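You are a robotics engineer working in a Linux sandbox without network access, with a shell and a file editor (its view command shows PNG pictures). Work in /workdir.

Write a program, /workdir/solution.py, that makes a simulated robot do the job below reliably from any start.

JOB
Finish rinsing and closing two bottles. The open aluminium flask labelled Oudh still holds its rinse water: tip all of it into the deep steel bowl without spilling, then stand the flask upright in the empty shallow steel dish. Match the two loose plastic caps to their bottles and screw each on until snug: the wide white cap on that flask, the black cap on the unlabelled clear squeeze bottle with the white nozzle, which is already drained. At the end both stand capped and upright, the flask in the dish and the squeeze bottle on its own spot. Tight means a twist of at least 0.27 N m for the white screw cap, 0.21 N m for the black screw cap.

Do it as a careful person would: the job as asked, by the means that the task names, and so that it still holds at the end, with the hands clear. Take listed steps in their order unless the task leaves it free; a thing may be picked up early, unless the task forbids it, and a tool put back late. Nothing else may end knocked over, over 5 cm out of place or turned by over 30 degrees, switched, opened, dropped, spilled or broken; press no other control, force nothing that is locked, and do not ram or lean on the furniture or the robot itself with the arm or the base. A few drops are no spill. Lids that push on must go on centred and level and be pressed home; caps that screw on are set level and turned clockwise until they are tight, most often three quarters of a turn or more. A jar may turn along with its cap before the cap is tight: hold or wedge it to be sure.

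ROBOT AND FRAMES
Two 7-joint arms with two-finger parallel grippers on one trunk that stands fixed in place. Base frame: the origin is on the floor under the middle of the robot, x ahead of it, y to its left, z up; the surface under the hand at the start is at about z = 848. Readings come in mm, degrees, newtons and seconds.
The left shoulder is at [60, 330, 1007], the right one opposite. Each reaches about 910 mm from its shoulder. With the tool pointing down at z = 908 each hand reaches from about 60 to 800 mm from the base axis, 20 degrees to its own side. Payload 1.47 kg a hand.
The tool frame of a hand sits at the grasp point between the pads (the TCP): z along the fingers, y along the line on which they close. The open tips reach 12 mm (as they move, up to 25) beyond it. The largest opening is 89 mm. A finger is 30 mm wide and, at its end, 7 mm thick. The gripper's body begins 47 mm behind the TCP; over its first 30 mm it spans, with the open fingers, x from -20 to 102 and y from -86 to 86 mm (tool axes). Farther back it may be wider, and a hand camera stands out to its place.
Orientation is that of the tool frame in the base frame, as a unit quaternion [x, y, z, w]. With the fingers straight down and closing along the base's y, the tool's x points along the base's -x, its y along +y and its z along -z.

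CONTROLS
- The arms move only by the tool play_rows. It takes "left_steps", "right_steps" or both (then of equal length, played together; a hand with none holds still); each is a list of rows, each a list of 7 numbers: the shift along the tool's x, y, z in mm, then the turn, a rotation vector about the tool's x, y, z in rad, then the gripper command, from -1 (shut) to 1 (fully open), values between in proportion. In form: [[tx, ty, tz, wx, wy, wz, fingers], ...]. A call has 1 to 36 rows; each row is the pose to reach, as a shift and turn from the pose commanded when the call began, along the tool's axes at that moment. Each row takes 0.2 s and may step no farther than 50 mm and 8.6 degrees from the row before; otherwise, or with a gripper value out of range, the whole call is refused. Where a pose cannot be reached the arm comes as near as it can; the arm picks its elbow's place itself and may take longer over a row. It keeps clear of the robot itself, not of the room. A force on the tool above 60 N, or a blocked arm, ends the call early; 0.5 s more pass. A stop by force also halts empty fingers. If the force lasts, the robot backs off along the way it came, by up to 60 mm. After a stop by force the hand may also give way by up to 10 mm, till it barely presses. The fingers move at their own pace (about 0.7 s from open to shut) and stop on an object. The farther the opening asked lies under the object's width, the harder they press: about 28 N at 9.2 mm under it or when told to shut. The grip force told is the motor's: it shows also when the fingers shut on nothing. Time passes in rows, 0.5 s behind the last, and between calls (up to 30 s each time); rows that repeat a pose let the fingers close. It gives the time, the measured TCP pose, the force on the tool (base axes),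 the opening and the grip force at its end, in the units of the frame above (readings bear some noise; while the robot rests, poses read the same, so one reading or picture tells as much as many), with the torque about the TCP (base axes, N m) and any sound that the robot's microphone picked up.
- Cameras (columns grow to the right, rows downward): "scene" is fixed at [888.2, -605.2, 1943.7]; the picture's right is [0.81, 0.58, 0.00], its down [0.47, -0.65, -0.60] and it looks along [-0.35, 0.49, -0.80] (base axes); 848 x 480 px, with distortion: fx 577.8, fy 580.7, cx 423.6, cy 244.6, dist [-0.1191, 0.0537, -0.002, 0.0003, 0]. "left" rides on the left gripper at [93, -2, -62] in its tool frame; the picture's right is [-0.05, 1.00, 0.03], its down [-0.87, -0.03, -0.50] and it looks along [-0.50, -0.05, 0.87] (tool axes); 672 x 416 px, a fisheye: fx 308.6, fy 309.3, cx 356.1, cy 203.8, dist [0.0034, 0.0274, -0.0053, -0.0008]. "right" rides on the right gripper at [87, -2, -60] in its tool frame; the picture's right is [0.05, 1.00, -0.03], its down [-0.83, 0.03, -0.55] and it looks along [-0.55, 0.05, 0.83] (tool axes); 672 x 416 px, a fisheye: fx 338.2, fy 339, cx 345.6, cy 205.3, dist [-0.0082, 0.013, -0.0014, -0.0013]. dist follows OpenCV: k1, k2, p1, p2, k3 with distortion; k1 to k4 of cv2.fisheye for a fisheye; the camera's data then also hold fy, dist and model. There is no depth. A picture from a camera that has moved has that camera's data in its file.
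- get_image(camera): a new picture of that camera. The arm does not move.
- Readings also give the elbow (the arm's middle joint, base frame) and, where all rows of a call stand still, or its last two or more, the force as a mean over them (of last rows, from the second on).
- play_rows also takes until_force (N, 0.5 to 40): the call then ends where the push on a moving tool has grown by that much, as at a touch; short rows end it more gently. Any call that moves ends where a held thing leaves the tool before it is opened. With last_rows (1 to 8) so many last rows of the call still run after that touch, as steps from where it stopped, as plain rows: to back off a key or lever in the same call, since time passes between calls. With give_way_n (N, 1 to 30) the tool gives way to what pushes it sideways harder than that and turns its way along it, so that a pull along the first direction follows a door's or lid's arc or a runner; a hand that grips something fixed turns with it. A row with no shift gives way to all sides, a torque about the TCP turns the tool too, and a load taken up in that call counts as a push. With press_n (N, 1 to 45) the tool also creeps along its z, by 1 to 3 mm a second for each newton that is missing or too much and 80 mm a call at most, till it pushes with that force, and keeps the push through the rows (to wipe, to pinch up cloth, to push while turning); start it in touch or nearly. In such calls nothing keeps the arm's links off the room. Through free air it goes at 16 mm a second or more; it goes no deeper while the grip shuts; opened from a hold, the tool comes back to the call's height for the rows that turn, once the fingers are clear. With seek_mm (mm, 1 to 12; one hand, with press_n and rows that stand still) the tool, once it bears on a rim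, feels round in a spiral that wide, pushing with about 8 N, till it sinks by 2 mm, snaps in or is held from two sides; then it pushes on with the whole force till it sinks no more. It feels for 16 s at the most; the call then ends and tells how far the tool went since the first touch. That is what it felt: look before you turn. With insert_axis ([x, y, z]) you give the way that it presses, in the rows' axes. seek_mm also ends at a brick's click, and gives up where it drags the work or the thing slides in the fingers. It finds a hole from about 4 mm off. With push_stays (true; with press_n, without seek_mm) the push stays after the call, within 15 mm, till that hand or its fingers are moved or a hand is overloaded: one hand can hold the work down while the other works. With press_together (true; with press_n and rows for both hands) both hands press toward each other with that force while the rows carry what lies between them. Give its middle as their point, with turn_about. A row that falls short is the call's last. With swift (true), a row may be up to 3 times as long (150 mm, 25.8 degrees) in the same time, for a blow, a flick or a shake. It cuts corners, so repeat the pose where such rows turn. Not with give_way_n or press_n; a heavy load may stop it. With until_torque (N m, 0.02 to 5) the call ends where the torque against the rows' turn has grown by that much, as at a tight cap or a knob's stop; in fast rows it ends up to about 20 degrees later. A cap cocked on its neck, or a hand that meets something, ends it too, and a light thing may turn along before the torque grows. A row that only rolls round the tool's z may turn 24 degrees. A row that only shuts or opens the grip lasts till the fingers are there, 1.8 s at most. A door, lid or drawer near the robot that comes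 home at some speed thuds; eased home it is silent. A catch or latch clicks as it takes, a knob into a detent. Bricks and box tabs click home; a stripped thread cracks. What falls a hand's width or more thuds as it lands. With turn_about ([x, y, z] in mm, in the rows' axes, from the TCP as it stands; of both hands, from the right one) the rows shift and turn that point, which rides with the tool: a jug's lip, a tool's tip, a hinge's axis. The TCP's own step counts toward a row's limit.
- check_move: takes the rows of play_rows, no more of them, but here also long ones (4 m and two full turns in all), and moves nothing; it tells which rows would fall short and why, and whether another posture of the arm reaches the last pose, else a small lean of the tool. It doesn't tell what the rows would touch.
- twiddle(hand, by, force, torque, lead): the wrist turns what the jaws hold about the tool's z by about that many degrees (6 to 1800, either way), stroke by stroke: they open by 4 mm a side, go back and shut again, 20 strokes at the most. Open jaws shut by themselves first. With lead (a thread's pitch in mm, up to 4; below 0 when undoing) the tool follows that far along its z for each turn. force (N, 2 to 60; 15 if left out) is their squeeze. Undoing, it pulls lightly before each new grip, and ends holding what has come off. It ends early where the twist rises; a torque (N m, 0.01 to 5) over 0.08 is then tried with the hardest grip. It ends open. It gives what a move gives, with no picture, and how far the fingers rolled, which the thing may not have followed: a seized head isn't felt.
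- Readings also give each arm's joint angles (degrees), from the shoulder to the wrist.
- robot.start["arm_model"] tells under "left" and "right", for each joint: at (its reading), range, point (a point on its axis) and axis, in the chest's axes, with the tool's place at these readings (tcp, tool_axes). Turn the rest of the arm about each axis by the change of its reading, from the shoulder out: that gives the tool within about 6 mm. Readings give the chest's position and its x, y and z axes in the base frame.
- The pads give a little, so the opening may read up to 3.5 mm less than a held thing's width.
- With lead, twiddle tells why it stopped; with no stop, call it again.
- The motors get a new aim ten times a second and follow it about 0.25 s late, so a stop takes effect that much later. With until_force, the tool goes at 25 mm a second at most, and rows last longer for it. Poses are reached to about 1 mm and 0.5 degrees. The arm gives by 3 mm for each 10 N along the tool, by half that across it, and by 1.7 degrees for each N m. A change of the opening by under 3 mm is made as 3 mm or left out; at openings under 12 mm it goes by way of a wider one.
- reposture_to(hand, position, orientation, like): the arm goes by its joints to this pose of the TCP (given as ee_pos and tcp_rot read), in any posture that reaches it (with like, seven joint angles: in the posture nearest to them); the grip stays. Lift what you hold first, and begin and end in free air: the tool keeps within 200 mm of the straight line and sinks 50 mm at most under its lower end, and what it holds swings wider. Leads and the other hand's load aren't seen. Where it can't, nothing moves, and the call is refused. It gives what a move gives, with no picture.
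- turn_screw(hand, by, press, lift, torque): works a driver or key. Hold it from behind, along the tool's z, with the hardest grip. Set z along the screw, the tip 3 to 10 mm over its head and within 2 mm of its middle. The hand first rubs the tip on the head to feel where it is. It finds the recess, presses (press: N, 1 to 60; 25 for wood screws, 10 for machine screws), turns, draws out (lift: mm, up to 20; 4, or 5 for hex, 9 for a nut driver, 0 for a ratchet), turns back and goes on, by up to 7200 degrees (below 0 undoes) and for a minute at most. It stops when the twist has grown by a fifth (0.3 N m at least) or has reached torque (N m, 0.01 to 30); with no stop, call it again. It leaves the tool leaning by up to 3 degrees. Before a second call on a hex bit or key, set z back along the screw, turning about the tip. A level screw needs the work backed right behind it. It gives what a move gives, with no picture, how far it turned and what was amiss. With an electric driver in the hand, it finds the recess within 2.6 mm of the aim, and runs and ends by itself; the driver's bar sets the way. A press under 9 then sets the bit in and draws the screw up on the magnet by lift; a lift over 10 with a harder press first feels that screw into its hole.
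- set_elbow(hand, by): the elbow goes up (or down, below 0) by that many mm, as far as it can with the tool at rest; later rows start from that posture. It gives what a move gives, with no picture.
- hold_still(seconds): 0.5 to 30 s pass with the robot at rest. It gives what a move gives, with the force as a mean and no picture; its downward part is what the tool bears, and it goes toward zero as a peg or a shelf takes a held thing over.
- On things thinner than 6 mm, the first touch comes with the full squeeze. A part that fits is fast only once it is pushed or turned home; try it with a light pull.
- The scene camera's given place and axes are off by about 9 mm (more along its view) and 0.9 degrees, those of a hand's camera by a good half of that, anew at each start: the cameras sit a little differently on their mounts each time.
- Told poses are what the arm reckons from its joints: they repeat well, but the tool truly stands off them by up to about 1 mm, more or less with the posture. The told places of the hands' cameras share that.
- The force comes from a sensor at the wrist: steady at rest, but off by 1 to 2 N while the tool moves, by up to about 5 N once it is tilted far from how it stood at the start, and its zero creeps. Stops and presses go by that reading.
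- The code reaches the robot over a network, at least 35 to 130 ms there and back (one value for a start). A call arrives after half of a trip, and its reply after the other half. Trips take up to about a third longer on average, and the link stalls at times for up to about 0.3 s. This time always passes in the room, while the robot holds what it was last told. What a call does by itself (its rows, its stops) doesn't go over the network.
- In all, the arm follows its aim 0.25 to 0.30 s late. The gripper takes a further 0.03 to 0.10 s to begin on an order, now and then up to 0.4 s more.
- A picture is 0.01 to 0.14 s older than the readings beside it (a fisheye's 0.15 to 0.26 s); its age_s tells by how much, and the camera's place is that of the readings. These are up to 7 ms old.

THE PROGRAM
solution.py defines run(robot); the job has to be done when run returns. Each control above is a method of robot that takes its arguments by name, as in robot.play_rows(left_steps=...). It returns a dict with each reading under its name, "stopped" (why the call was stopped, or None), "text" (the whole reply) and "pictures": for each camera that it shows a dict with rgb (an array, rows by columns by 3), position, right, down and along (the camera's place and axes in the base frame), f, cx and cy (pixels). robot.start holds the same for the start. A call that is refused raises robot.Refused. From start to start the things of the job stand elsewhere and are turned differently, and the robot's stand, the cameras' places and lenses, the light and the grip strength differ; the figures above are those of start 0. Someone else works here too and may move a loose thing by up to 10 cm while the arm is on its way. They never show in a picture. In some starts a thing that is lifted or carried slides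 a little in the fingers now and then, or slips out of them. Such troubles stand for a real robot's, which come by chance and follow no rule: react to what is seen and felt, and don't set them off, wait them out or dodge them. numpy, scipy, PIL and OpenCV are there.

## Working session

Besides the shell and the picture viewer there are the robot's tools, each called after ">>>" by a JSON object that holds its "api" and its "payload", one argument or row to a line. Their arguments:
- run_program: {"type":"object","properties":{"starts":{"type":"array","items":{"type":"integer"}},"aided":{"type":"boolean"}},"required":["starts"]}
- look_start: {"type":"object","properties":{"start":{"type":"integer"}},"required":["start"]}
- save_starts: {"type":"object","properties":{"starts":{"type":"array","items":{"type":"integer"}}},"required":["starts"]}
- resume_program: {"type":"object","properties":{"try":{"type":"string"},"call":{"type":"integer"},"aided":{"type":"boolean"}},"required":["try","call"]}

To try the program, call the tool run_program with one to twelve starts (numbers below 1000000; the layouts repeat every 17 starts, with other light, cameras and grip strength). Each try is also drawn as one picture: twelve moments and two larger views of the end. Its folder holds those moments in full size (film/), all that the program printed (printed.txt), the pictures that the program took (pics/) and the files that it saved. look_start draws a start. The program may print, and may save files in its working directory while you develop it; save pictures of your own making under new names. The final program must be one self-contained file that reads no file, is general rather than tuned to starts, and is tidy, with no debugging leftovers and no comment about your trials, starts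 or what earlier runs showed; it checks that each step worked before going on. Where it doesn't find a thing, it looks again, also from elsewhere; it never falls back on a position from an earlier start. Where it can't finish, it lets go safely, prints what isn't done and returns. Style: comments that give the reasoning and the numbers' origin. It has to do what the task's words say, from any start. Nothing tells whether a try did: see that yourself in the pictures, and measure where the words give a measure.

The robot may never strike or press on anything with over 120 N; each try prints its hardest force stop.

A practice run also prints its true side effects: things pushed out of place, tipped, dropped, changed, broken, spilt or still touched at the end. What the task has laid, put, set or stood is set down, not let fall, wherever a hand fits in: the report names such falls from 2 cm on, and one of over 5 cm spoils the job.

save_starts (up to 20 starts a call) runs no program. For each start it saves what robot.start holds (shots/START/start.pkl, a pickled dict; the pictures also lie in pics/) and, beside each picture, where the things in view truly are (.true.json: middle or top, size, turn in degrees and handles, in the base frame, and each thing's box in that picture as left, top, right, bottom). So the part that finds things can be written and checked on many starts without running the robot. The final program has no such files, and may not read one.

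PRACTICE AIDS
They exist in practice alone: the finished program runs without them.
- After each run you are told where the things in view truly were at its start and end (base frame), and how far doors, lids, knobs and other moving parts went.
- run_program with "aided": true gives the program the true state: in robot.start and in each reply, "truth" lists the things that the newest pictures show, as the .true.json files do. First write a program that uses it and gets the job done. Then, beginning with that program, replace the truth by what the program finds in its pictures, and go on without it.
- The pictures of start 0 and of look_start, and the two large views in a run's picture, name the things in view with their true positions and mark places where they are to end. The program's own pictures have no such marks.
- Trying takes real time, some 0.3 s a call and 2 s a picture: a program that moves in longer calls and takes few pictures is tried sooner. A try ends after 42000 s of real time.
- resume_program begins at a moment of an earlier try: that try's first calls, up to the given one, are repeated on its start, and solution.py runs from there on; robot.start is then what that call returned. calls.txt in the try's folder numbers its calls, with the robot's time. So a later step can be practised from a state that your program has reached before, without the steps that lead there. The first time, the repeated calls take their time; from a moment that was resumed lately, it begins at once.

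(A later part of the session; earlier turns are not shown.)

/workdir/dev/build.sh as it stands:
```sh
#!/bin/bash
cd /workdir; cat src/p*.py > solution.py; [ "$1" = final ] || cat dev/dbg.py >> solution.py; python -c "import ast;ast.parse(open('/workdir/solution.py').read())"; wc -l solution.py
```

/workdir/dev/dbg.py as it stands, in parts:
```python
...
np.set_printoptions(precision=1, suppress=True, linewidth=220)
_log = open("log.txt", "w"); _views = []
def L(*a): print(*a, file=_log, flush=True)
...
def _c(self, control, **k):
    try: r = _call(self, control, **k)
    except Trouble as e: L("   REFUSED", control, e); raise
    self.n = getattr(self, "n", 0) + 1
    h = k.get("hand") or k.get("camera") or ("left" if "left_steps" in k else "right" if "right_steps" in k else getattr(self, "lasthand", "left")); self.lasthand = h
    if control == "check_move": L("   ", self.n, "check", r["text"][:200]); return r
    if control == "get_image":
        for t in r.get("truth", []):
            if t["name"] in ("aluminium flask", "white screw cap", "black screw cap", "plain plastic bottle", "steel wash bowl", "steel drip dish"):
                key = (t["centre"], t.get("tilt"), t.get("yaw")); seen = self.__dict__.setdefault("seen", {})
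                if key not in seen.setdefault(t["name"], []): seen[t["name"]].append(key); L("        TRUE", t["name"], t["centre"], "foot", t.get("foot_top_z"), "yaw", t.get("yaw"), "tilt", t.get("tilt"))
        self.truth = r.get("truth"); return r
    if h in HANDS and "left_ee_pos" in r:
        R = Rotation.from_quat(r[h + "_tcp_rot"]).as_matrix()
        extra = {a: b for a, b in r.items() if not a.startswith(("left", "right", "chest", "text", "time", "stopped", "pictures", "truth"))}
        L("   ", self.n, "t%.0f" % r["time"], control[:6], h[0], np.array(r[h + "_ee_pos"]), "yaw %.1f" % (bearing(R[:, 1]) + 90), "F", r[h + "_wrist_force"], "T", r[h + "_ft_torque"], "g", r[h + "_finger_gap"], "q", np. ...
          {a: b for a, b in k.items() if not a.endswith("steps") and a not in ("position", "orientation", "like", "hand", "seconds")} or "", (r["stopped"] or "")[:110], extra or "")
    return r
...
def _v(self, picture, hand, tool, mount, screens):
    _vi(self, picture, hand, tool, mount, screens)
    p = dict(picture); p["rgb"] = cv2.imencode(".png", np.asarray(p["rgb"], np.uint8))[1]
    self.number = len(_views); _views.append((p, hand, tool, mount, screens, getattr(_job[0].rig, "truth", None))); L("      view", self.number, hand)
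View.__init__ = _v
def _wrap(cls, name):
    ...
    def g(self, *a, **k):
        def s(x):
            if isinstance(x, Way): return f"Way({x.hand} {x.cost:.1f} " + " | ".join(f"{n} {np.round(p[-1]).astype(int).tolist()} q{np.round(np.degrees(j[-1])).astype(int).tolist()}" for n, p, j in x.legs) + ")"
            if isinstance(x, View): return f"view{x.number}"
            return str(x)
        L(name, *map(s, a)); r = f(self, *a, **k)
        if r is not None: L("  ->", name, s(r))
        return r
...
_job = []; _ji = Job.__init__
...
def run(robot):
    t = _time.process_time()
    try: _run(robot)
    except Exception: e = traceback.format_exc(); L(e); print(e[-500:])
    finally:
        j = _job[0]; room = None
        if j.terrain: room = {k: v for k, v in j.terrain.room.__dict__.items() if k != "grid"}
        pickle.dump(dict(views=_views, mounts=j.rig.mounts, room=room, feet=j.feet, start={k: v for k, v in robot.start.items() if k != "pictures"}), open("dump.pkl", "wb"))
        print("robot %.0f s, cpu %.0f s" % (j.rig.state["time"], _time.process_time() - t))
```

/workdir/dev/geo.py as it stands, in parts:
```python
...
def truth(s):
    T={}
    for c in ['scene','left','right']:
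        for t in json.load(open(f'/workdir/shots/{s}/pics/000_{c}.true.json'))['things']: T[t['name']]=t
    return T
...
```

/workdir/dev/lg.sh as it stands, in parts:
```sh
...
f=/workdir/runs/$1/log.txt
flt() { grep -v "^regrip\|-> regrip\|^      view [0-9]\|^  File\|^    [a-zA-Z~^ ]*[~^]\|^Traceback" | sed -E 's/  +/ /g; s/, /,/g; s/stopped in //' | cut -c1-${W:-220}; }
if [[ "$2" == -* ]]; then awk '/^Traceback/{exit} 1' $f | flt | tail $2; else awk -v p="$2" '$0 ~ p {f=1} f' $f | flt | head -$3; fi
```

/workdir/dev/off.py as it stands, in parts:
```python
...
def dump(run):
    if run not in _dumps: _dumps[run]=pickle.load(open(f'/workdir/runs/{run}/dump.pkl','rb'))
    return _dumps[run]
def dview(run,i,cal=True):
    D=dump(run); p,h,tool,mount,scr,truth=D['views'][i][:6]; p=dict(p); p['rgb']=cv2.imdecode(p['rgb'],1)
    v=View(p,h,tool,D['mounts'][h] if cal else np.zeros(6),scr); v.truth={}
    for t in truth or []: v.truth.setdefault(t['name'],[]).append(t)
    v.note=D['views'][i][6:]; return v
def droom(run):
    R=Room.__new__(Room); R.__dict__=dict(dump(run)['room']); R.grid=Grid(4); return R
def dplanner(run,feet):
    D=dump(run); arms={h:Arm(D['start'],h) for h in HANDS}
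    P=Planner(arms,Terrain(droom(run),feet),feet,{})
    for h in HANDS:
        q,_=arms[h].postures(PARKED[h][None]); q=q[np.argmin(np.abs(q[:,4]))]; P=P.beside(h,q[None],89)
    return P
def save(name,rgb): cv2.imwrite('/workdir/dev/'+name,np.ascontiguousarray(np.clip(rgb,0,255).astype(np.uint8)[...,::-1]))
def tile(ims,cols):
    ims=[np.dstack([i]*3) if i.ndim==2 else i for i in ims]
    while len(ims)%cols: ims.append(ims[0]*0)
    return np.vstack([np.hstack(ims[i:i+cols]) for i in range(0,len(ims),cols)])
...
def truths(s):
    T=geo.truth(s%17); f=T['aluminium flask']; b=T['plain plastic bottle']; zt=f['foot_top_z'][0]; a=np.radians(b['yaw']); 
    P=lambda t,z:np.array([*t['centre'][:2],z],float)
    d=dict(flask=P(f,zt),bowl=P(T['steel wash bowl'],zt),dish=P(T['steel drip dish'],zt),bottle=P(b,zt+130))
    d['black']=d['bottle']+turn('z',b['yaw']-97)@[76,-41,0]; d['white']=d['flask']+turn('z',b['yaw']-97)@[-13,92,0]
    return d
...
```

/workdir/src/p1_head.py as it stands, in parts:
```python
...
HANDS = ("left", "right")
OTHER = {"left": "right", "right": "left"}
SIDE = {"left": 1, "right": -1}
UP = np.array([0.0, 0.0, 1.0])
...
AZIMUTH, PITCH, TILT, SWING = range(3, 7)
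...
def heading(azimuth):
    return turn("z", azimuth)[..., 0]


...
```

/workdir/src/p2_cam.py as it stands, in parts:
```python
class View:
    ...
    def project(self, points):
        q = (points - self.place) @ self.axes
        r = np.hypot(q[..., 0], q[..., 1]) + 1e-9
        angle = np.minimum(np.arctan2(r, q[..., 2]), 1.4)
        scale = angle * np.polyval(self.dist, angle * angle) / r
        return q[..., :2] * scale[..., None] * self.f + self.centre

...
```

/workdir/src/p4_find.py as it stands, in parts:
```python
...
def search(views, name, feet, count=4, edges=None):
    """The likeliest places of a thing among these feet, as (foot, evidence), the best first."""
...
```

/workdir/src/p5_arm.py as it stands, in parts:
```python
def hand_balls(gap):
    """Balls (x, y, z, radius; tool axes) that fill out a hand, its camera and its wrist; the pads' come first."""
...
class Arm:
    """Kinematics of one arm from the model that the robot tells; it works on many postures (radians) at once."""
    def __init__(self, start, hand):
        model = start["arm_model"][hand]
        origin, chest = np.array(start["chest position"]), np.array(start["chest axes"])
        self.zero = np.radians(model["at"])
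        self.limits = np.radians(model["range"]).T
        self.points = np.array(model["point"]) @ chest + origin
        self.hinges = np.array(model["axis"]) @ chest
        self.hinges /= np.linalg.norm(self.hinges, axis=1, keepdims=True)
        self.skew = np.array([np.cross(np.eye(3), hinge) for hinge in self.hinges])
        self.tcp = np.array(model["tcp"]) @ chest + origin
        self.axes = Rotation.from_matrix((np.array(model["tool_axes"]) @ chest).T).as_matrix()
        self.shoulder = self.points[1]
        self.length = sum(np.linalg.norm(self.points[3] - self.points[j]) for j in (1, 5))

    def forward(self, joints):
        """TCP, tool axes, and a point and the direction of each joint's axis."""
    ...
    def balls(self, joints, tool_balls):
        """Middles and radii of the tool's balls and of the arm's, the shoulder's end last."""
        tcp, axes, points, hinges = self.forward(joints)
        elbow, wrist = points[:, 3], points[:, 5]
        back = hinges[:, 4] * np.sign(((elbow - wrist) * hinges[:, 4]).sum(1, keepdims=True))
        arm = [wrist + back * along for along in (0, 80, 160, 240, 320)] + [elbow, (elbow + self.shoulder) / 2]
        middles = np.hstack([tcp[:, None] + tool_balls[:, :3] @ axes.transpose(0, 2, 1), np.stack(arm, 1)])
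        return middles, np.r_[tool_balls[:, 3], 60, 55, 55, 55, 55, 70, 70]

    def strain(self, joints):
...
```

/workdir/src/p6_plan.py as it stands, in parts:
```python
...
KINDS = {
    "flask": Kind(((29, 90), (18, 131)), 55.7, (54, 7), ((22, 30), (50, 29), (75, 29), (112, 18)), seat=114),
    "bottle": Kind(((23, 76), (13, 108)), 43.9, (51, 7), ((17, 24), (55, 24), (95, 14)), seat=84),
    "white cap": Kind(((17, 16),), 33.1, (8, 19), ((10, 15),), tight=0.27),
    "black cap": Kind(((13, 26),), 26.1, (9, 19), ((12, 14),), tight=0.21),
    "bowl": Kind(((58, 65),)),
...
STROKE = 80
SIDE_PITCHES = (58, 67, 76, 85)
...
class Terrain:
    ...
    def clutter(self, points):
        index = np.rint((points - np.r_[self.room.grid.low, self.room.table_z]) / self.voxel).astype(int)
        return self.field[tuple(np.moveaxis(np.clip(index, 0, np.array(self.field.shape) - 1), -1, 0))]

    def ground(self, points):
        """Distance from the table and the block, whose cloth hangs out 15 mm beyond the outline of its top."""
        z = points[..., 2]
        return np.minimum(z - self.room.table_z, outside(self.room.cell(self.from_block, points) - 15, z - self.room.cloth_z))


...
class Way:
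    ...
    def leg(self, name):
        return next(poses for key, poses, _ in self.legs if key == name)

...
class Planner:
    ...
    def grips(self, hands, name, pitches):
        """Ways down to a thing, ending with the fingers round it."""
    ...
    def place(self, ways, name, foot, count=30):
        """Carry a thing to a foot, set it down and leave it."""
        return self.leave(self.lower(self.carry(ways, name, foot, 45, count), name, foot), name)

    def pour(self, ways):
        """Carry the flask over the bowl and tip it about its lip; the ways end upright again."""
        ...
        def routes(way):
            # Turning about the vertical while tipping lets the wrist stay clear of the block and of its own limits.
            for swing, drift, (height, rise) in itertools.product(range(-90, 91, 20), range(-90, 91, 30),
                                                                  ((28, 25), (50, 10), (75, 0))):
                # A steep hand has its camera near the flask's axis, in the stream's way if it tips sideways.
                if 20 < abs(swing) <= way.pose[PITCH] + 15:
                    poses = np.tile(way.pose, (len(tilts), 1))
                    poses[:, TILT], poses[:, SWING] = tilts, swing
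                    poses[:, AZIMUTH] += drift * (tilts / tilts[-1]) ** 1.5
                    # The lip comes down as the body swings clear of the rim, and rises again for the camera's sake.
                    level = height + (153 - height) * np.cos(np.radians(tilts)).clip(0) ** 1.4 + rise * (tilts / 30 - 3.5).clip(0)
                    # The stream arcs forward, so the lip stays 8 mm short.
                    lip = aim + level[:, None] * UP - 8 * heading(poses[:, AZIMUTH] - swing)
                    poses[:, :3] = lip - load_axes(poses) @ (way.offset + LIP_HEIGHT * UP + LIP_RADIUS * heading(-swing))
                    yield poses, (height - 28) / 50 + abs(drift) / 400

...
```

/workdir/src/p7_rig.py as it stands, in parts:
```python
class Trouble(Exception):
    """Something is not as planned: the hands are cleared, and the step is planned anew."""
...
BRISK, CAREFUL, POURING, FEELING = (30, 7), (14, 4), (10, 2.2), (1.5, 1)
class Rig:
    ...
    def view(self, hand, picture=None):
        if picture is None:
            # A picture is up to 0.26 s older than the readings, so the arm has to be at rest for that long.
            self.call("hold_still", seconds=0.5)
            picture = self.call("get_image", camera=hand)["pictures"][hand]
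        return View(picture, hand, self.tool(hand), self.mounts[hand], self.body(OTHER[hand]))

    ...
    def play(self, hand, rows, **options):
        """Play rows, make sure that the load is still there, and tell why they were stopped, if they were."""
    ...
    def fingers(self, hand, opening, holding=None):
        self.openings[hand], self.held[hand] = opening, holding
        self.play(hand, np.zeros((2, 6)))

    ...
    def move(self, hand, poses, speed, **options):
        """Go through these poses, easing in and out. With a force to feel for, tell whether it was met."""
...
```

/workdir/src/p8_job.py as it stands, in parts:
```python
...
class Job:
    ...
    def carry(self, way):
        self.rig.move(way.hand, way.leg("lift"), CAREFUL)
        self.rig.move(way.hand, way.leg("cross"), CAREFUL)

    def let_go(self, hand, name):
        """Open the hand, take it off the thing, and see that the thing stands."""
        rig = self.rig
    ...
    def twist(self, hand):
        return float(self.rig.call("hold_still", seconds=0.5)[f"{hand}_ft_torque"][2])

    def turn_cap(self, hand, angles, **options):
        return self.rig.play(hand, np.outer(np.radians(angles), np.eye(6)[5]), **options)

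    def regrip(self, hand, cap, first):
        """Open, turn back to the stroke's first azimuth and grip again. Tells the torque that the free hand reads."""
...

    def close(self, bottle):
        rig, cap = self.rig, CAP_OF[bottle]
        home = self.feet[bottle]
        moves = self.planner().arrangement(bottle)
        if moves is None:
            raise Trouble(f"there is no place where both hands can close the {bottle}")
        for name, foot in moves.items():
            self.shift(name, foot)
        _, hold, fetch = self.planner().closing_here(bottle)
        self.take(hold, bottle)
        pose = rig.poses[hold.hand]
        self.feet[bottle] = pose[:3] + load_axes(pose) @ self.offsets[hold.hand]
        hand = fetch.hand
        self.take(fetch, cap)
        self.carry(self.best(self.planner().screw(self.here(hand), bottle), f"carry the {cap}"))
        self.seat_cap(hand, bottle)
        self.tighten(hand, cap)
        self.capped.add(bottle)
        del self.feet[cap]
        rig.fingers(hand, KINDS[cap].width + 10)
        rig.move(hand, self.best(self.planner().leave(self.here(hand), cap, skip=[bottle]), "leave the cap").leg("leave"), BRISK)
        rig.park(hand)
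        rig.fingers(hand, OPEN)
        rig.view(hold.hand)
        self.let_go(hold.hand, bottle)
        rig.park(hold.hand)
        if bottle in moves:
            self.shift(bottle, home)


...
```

View /workdir/dev/m.png

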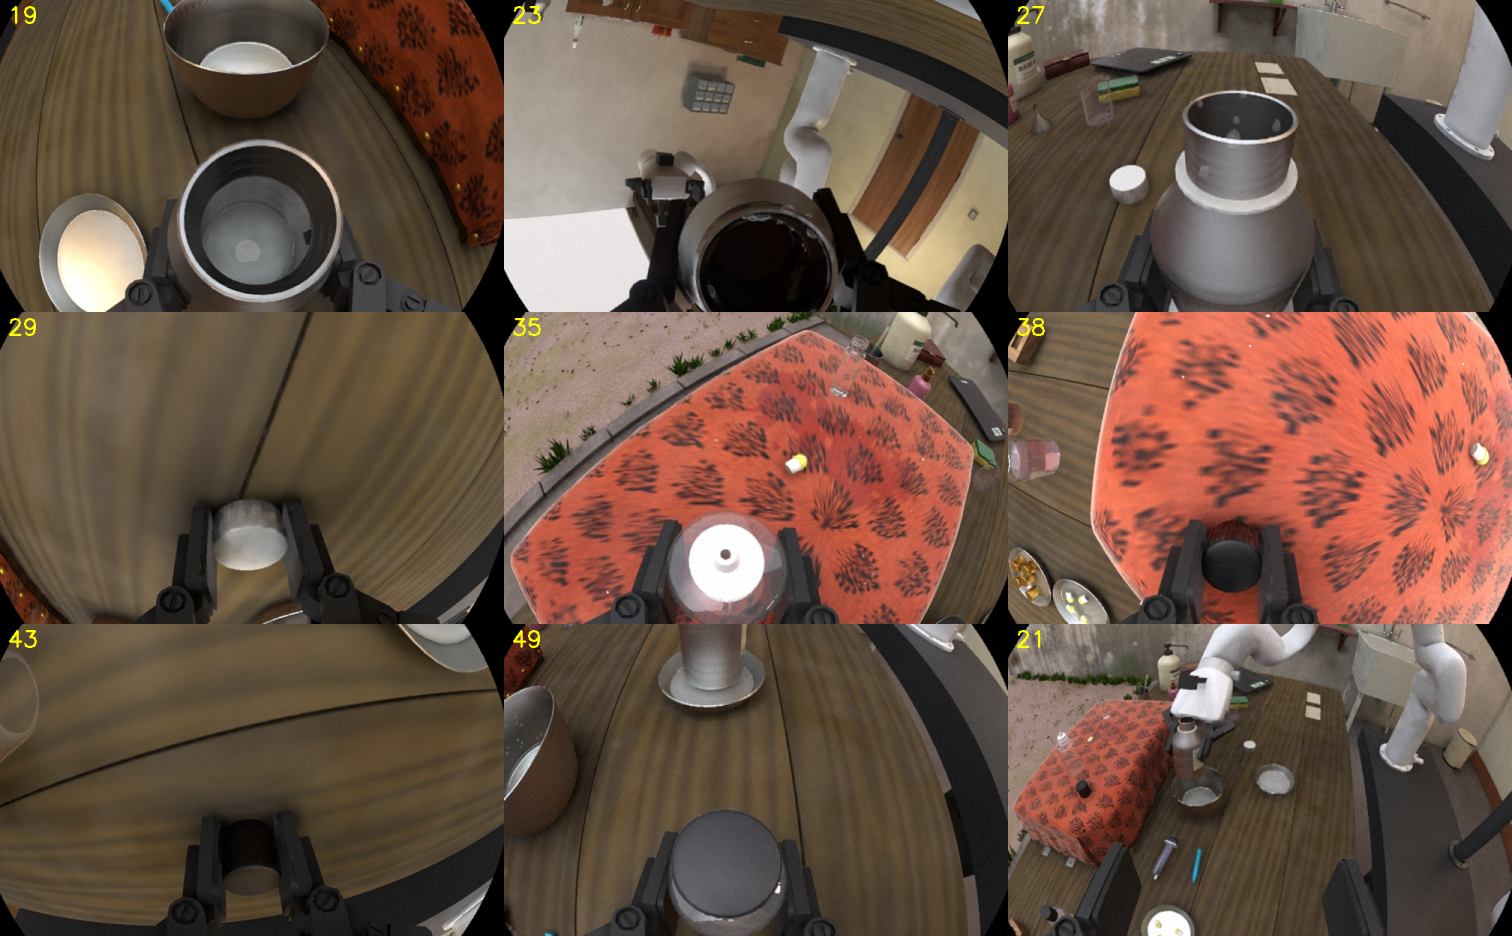

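```bash
cd /workdir && cat > dev/t.py <<'E'
exec(open('/workdir/dev/off.py').read())
import re
ims=[]
for r,i in (('016_start6',22),('016_start5',22),('016_start9',22),('015_start1',22),('016_start4',22),('016_start7',22)):
    v=dview(r,i); im=v.rgb.copy()
    for m,rad in list(zip(*v.screens))[-10:]:
        sight=m-v.place; o=m+rad*heading(np.arange(0,360,12))[:,:2]@np.linalg.svd(sight[None])[2][1:]
        cv2.polylines(im,[v.project(o).astype(np.int32)],True,(0,255,0),1)
    ims.append(im)
save('m.png',tile(ims,2))
D=dump('016_start0'); arm=Arm(D['start'],'left'); P=dplanner('016_start0',D['feet'])
for q in ([62,63,-50,104,-4,-58,-114],[66,69,-58,104,-4,-59,-104]):
    q=np.radians([q]); c,r=arm.balls(q,hand_balls(56)); print(np.c_[c[0],r,P.terrain.ground(c[0])-r,P.terrain.clutter(c[0])-r][-10:]); t,a,p,h=arm.forward(q); print(p[0,3:],h[0,3:])
print(P.terrain.room.cloth_z)
E
python dev/t.py
```

```text
[[ 551.53   57.81  948.01   45.     55.5   145.98]
 [ 513.26   80.65  954.21   45.     61.26  119.76]
 [ 474.98  103.49  960.4    45.     67.45   90.71]
 [ 507.5   146.78  905.49   60.     -2.45   96.8 ]
 [ 452.46  123.62  958.73   55.     55.79   75.1 ]
 [ 397.43  100.47 1011.97   55.    109.03   56.93]
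 [ 342.39   77.31 1065.22   55.    162.27   83.66]
 [ 287.35   54.16 1118.46   55.    215.51  146.68]
 [ 225.07  104.89 1110.03   70.    192.29  161.42]
 [ 142.45  217.45 1058.57   70.    173.17   95.52]]
[[ 225.07  104.89 1110.03]
 [ 507.5   146.78  905.49]
 [ 507.5   146.78  905.49]
 [ 568.78   47.48  945.19]] [[ 0.4   0.61  0.68]
 [-0.69 -0.29  0.67]
 [ 0.45  0.56  0.7 ]
 [-0.85  0.51  0.14]]
[[ 550.77   60.53  942.25   45.     49.87  145.15]
 [ 512.6    83.46  948.75   45.     55.8   119.76]
 [ 474.43  106.39  955.24   45.     62.29   92.99]
 [ 512.06  155.93  909.69   60.      1.74  105.89]
 [ 453.28  126.11  955.03   55.     52.08   73.42]
 [ 394.5    96.28 1000.36   55.     97.41   45.31]
 [ 335.72   66.45 1045.7    55.    142.75   67.49]
 [ 276.94   36.62 1091.03   55.    188.08  119.89]
 [ 215.79   89.16 1086.11   70.    168.77  148.42]
 [ 137.81  209.58 1046.6    70.    159.44   90.92]]
[[ 215.79   89.16 1086.11]
 [ 512.06  155.93  909.69]
 [ 512.06  155.93  909.69]
 [ 567.97   50.16  939.29]] [[ 0.36  0.49  0.79]
 [-0.73 -0.37  0.57]
 [ 0.4   0.44  0.81]
 [-0.85  0.51  0.14]]
847.9467428177486
```

View /workdir/dev/m.png

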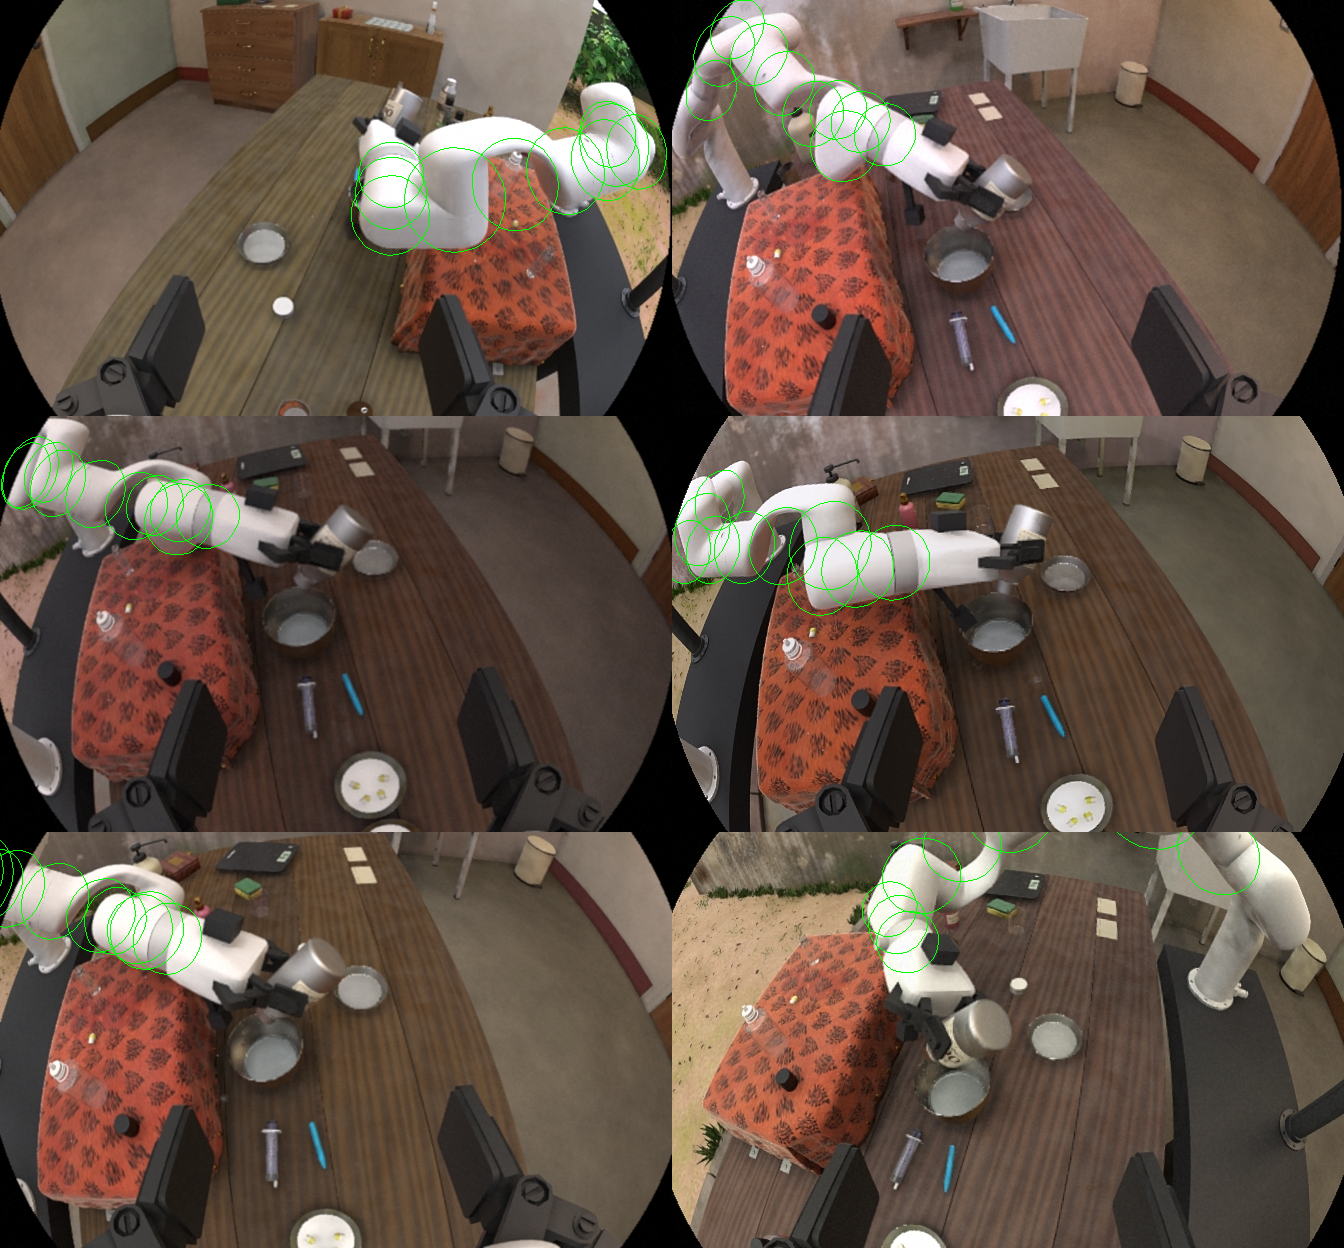

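```bash
cd /workdir && cat > dev/t.py <<'E'
exec(open('/workdir/dev/off.py').read())
import re
ims=[]
for r,i in (('016_start6',22),('016_start5',22),('015_start1',22),('016_start4',21)):
    v=dview(r,i); im=v.rgb.copy(); h=OTHER[v.hand]
    lines=open(f'/workdir/runs/{r}/log.txt').read().split(f'view {i} ')[0].splitlines()
    q=[json.loads(re.search(r' q (\[.*?\])',l).group(1)) for l in lines if re.search(r't\d+ \w+ '+h[0]+' ',l)][-1]
    arm=Arm(dump(r)['start'],h); t,a,p,hg=arm.forward(np.radians([q])); p=p[0]; hg=hg[0]
    elbow,wrist=p[3],p[5]; print(r,(elbow-wrist)@hg[4],hg[5],hg[3]); back=hg[4]*np.sign((elbow-wrist)@hg[4])
    def draw(m,rad,c):
        sight=m-v.place; o=m+rad*heading(np.arange(0,360,12))[:,:2]@np.linalg.svd(sight[None])[2][1:]
        cv2.polylines(im,[v.project(o).astype(np.int32)],True,c,1)
    for s,c in ((1,(0,255,0)),(-1,(255,0,0))):
        for al,sd,rad in ((0,55,45),(75,70,32),(145,40,45)): draw(wrist+al*back+s*sd*hg[5],rad,c)
        draw(elbow+s*60*hg[3],55,c)
    for al,rad in ((0,54),(170,50),(240,50),(320,55)): draw(wrist+al*back,rad,(0,0,255))
    ims.append(im)
save('m.png',tile(ims,2))
E
python dev/t.py; for r in runs/01[56]*; do echo -n "$r: "; grep "until_torque" $r/log.txt | sed -E 's/.*yaw ([-0-9.]+).* g ([0-9]+).*\}(.{0,18}).*/\2:\3/' | sed 's/ stopped in //' | tr -d '\n '; echo; done
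```

```text
016_start6 -342.5341503440275 [-0.39  0.13 -0.91] [-0.42  0.47 -0.78]
016_start5 342.5314861409467 [0.56 0.83 0.06] [ 0.48  0.88 -0.01]
015_start1 342.5497808055961 [0.24 0.2  0.95] [0.24 0.13 0.96]
016_start4 342.4532942535405 [-0.76 -0.13 -0.63] [ 0.54  0.84 -0.06]
runs/015_start1: 33:32:33:33:row726:25:25:26:26:25:row11
runs/015_start3: 33:33:33:33:row725:26:26:25:24:25:row12
runs/016_start0: 
runs/016_start2: 33:33:33:33:row825:25:25:25:25:row3
runs/016_start4: 
runs/016_start5: 33:33:33:33:row826:25:25:26:26:25:row3
runs/016_start6: 
runs/016_start7: 33:33:32:33:row725:25:25:25:25:25:row11
runs/016_start8: 33:33:33:32:row825:25:25:25:25:25:row12
runs/016_start9: 33:33:33:33:row725:25:26:26:25:25:row8
```

View /workdir/dev/m.png

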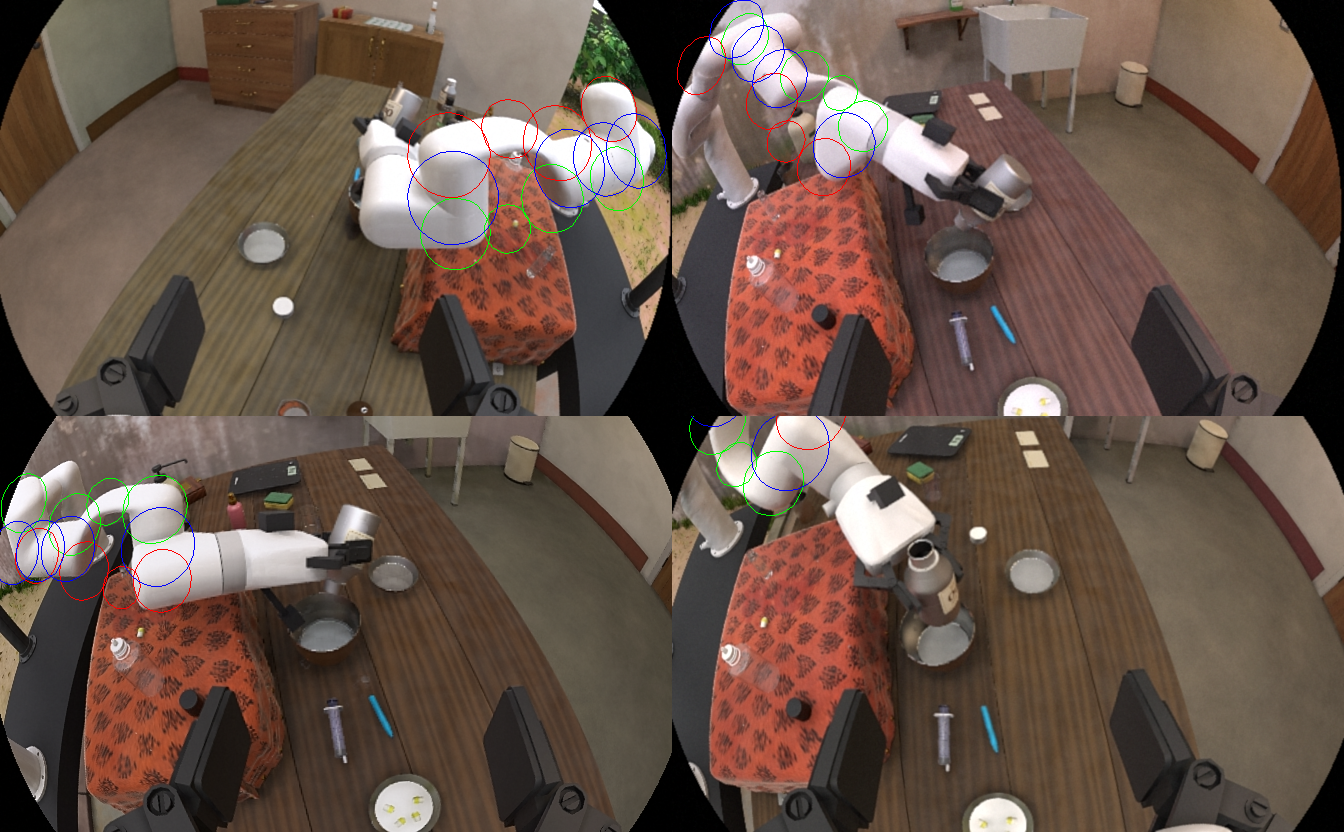

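```bash
cd /workdir && cat > dev/t.py <<'E'
exec(open('/workdir/dev/off.py').read())
ims=[]
for r,i in (('016_start8',30),('016_start8',31),('016_start8',44),('016_start8',45),('016_start5',47),('016_start5',46),('016_start6',21),('016_start6',24),('016_start6',23)):
    try: v=dview(r,i)
    except Exception: v=dview(r,i-2)
    im=v.rgb.copy(); cv2.putText(im,str(i),(10,30),0,1,(255,255,0),2); ims.append(cv2.resize(im,None,fx=.75,fy=.75,interpolation=cv2.INTER_AREA))
print(v.truth['aluminium flask'])
save('m.png',tile(ims,3))
E
python dev/t.py
```

```text
[{'name': 'aluminium flask', 'centre': [610.0, -206.0, 922.0], 'size': [58.0, 58.0, 123.0], 'yaw': -66.0, 'tilt': 146, 'foot_top_z': [848.0, 995.0]}]
```

View /workdir/dev/m.png

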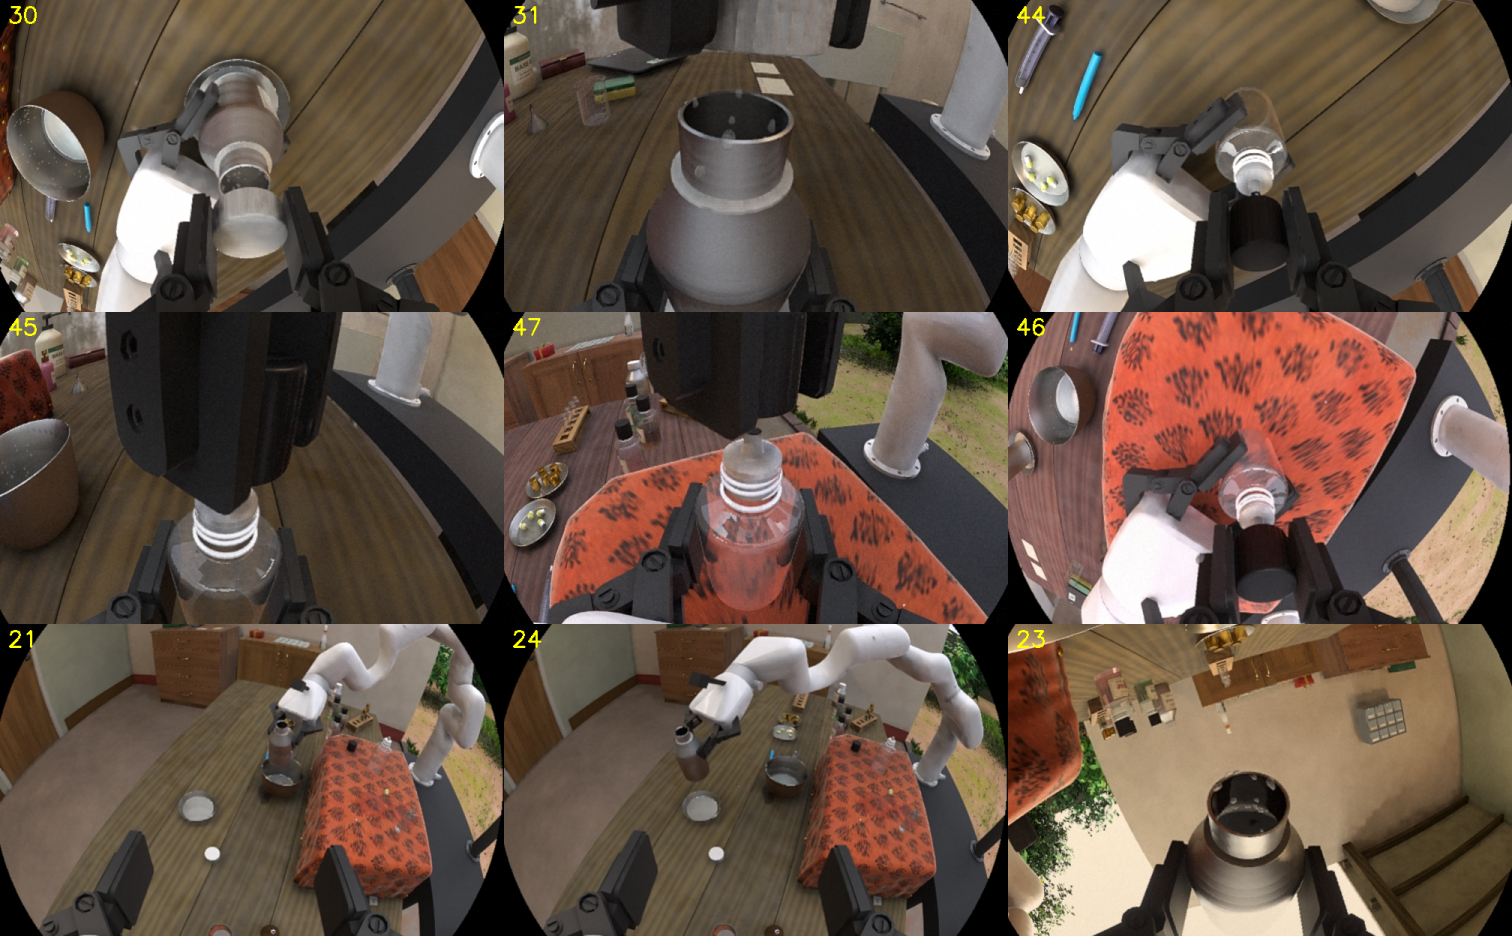

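```bash
cd /workdir && python - <<'E'
def sub(f,a,b,n=1):
    s=open(f).read(); assert s.count(a)>=1,(f,a); open(f,'w').write(s.replace(a,b) if n==0 else s.replace(a,b,n))
f='src/p5_arm.py'
sub(f,'''        arm = [wrist + back * along for along in (0, 80, 160, 240, 320)] + [elbow, (elbow + self.shoulder) / 2]
        middles = np.hstack([tcp[:, None] + tool_balls[:, :3] @ axes.transpose(0, 2, 1), np.stack(arm, 1)])
        return middles, np.r_[tool_balls[:, 3], 60, 55, 55, 55, 55, 70, 70]
''','''        # The forearm bends round the wrist on one side, and the elbow's motor stands out on the same side.
        forearm = ((0, 0), (0, 55), (75, 72), (145, 35), (200, 0), (265, 0), (325, 0))
        arm = [wrist + along * back + aside * self.side * hinges[:, 5] for along, aside in forearm]
        arm += [elbow, elbow + 65 * self.side * hinges[:, 3], (elbow + self.shoulder) / 2]
        middles = np.hstack([tcp[:, None] + tool_balls[:, :3] @ axes.transpose(0, 2, 1), np.stack(arm, 1)])
        # The robot places its elbow itself, up to 10 degrees from where it is foreseen: hence 14 mm more.
        return middles, np.r_[tool_balls[:, 3], 14 + np.array([56, 48, 32, 48, 48, 52, 55, 58, 56, 60])]
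''')
sub(f,'''        self.zero = np.radians(model["at"])''','''        self.side = SIDE[hand]
        self.zero = np.radians(model["at"])''')
sub('src/p6_plan.py','((28, 25), (50, 10), (75, 0))','((28, 25), (50, 25), (70, 30))')
f='src/p8_job.py'
s=open(f).read(); a=s.index('    def turn_cap'); b=s.index('    def close(')
s=s[:a]+'''    def regrip(self, hand, cap, pose):
        """Open, go back to this pose and grip again. Tells the torque that the free hand reads."""
        rig = self.rig
        rig.fingers(hand, KINDS[cap].width + 10)
        rig.move(hand, pose, BRISK)
        zero = self.twist(hand)
        rig.fingers(hand, 0, holding=cap)
        return zero

    def tighten(self, hand, cap):
        rig = self.rig
        first = rig.poses[hand].copy()
        for _ in range(10):
            stopped = rig.move(hand, rig.poses[hand] - STROKE * np.eye(7)[AZIMUTH], CAREFUL, press_n=4, until_torque=0.2)
            zero = self.regrip(hand, cap, first)
            if stopped:
                break
        for _ in range(12):
            rig.play(hand, np.radians([[0, 0, 0, 0, 0, 1]] * 2))
            rig.poses[hand][AZIMUTH] -= 1
            if self.twist(hand) - zero > 1.6 * KINDS[cap].tight:
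                return
        raise Trouble(f"the {cap} does not get tight")

'''+s[b:]
open(f,'w').write(s)
sub(f,'''        self.rig.move(way.hand, way.leg("lift"), CAREFUL)
        self.rig.move(way.hand, way.leg("cross"), CAREFUL)
''','''        self.rig.move(way.hand, way.leg("lift"), CAREFUL)
        self.rig.view(way.hand)
        self.rig.move(way.hand, way.leg("cross"), CAREFUL)
        self.rig.view(way.hand)
''')
f='dev/dbg.py'
s=open(f).read(); a=s.index('    if control == "get_image":'); b=s.index('    if h in HANDS and')
s=s[:a]+'''    if control == "get_image":
        for t in r.get("truth", []):
            if t["name"] in ("aluminium flask", "white screw cap", "black screw cap", "plain plastic bottle", "steel wash bowl", "steel drip dish"):
                key = (t["centre"], t.get("tilt"), t.get("yaw")); seen = self.__dict__.setdefault("seen", {}).setdefault(t["name"], [])
                if not any(np.abs(np.subtract(k[0], key[0])).max() < 1.5 and abs(k[1] - key[1]) < 2 for k in seen): seen.append(key); L("        TRUE", t["name"], t["centre"], "foot", t.get("foot_top_z"), "yaw", t.get("yaw"), "tilt", t.get("tilt"))
        self.truth = r.get("truth"); return r
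'''+s[b:]
s=s.replace('getattr(_job[0].rig, "truth", None)))','getattr(_job[0].rig, "truth", None), dict(held=dict(_job[0].rig.held), where=list(_stack), feet=dict(_job[0].feet), capped=set(_job[0].capped), offsets=dict(getattr(_job[0], "offsets", getattr(_job[0], "loads", {}))))))')
s=s.replace('L(name, *map(s, a)); r = f(self, *a, **k)\n','L(name, *map(s, a)); _stack.append(name)\n        try: r = f(self, *a, **k)\n        finally: _stack.pop()\n').replace('_views = []','_views = []; _stack = []')
s=s.replace('print(e[-500:])','print(e.strip().splitlines()[-1][-160:])')
open(f,'w').write(s)
E
cat > dev/t.py <<'E'
exec(open('/workdir/dev/off.py').read())
import re
for r in ['016_start0','015_start1','016_start4','016_start5','016_start6','016_start9','016_start2','016_start7']:
    s=int(r.split('start')[1]); T=truths(s); R=droom(r)
    txt=open(f'/workdir/runs/{r}/log.txt').read().split('empty_flask')[0]; feet={}
    for n in KINDS:
        c=[(float(e),np.array(p.split(),float)) for p,e in re.findall(r"refine \['%s'\] \[.*?\] -> \[(.*?)\] (\S+)"%n,txt)]
        feet[n]=max(c,key=lambda x:x[0])[1]
    pickle.dump(feet,open(f'/workdir/runs/{r}/feet.pkl','wb'))
    P=dplanner(r,feet); t=time.time()
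    W=P.place(P.pour(P.grips(HANDS,'flask',SIDE_PITCHES)),'flask',feet['dish']+4*UP)
    print(r,len(W),'%.1fs'%(time.time()-t),[ (w.hand,round(w.cost,1),np.round(w.leg('grip')[0][3:5]),np.round(w.leg('tip')[-1]-np.r_[feet['bowl']+65*UP,0,0,0,0])) for w in W[:1]])
E
python dev/t.py; dev/build.sh
```

```text
016_start0 229 3.3s [('left', np.float64(6.3), array([-60.,  58.]), array([  56.,    3.,  159., -150.,   58.,  135.,   30.]))]
015_start1 134 3.2s [('left', np.float64(3.8), array([-60.,  67.]), array([ 33.,  38., 113., -90.,  67., 135.,  30.]))]
016_start4 143 2.7s [('right', np.float64(5.9), array([-36.,  58.]), array([-11., -34., 133.,   9.,  58., 135., -50.]))]
016_start5 249 3.3s [('left', np.float64(3.1), array([-60.,  58.]), array([  3., -41., 133.,  30.,  58., 135., -50.]))]
016_start6 170 3.0s [('right', np.float64(3.6), array([96., 58.]), array([ 16., -41., 134.,  66.,  58., 135., -30.]))]
016_start9 215 3.1s [('right', np.float64(3.8), array([-36.,  58.]), array([-18., -29., 157., -21.,  58., 135., -70.]))]
016_start2 460 4.1s [('right', np.float64(1.9), array([72., 58.]), array([-26.,  12., 133.,  27.,  58., 135.,  50.]))]
016_start7 469 4.1s [('right', np.float64(1.8), array([108.,  58.]), array([-25.,  26., 133.,  18.,  58., 135.,  50.]))]
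1327 solution.py
```

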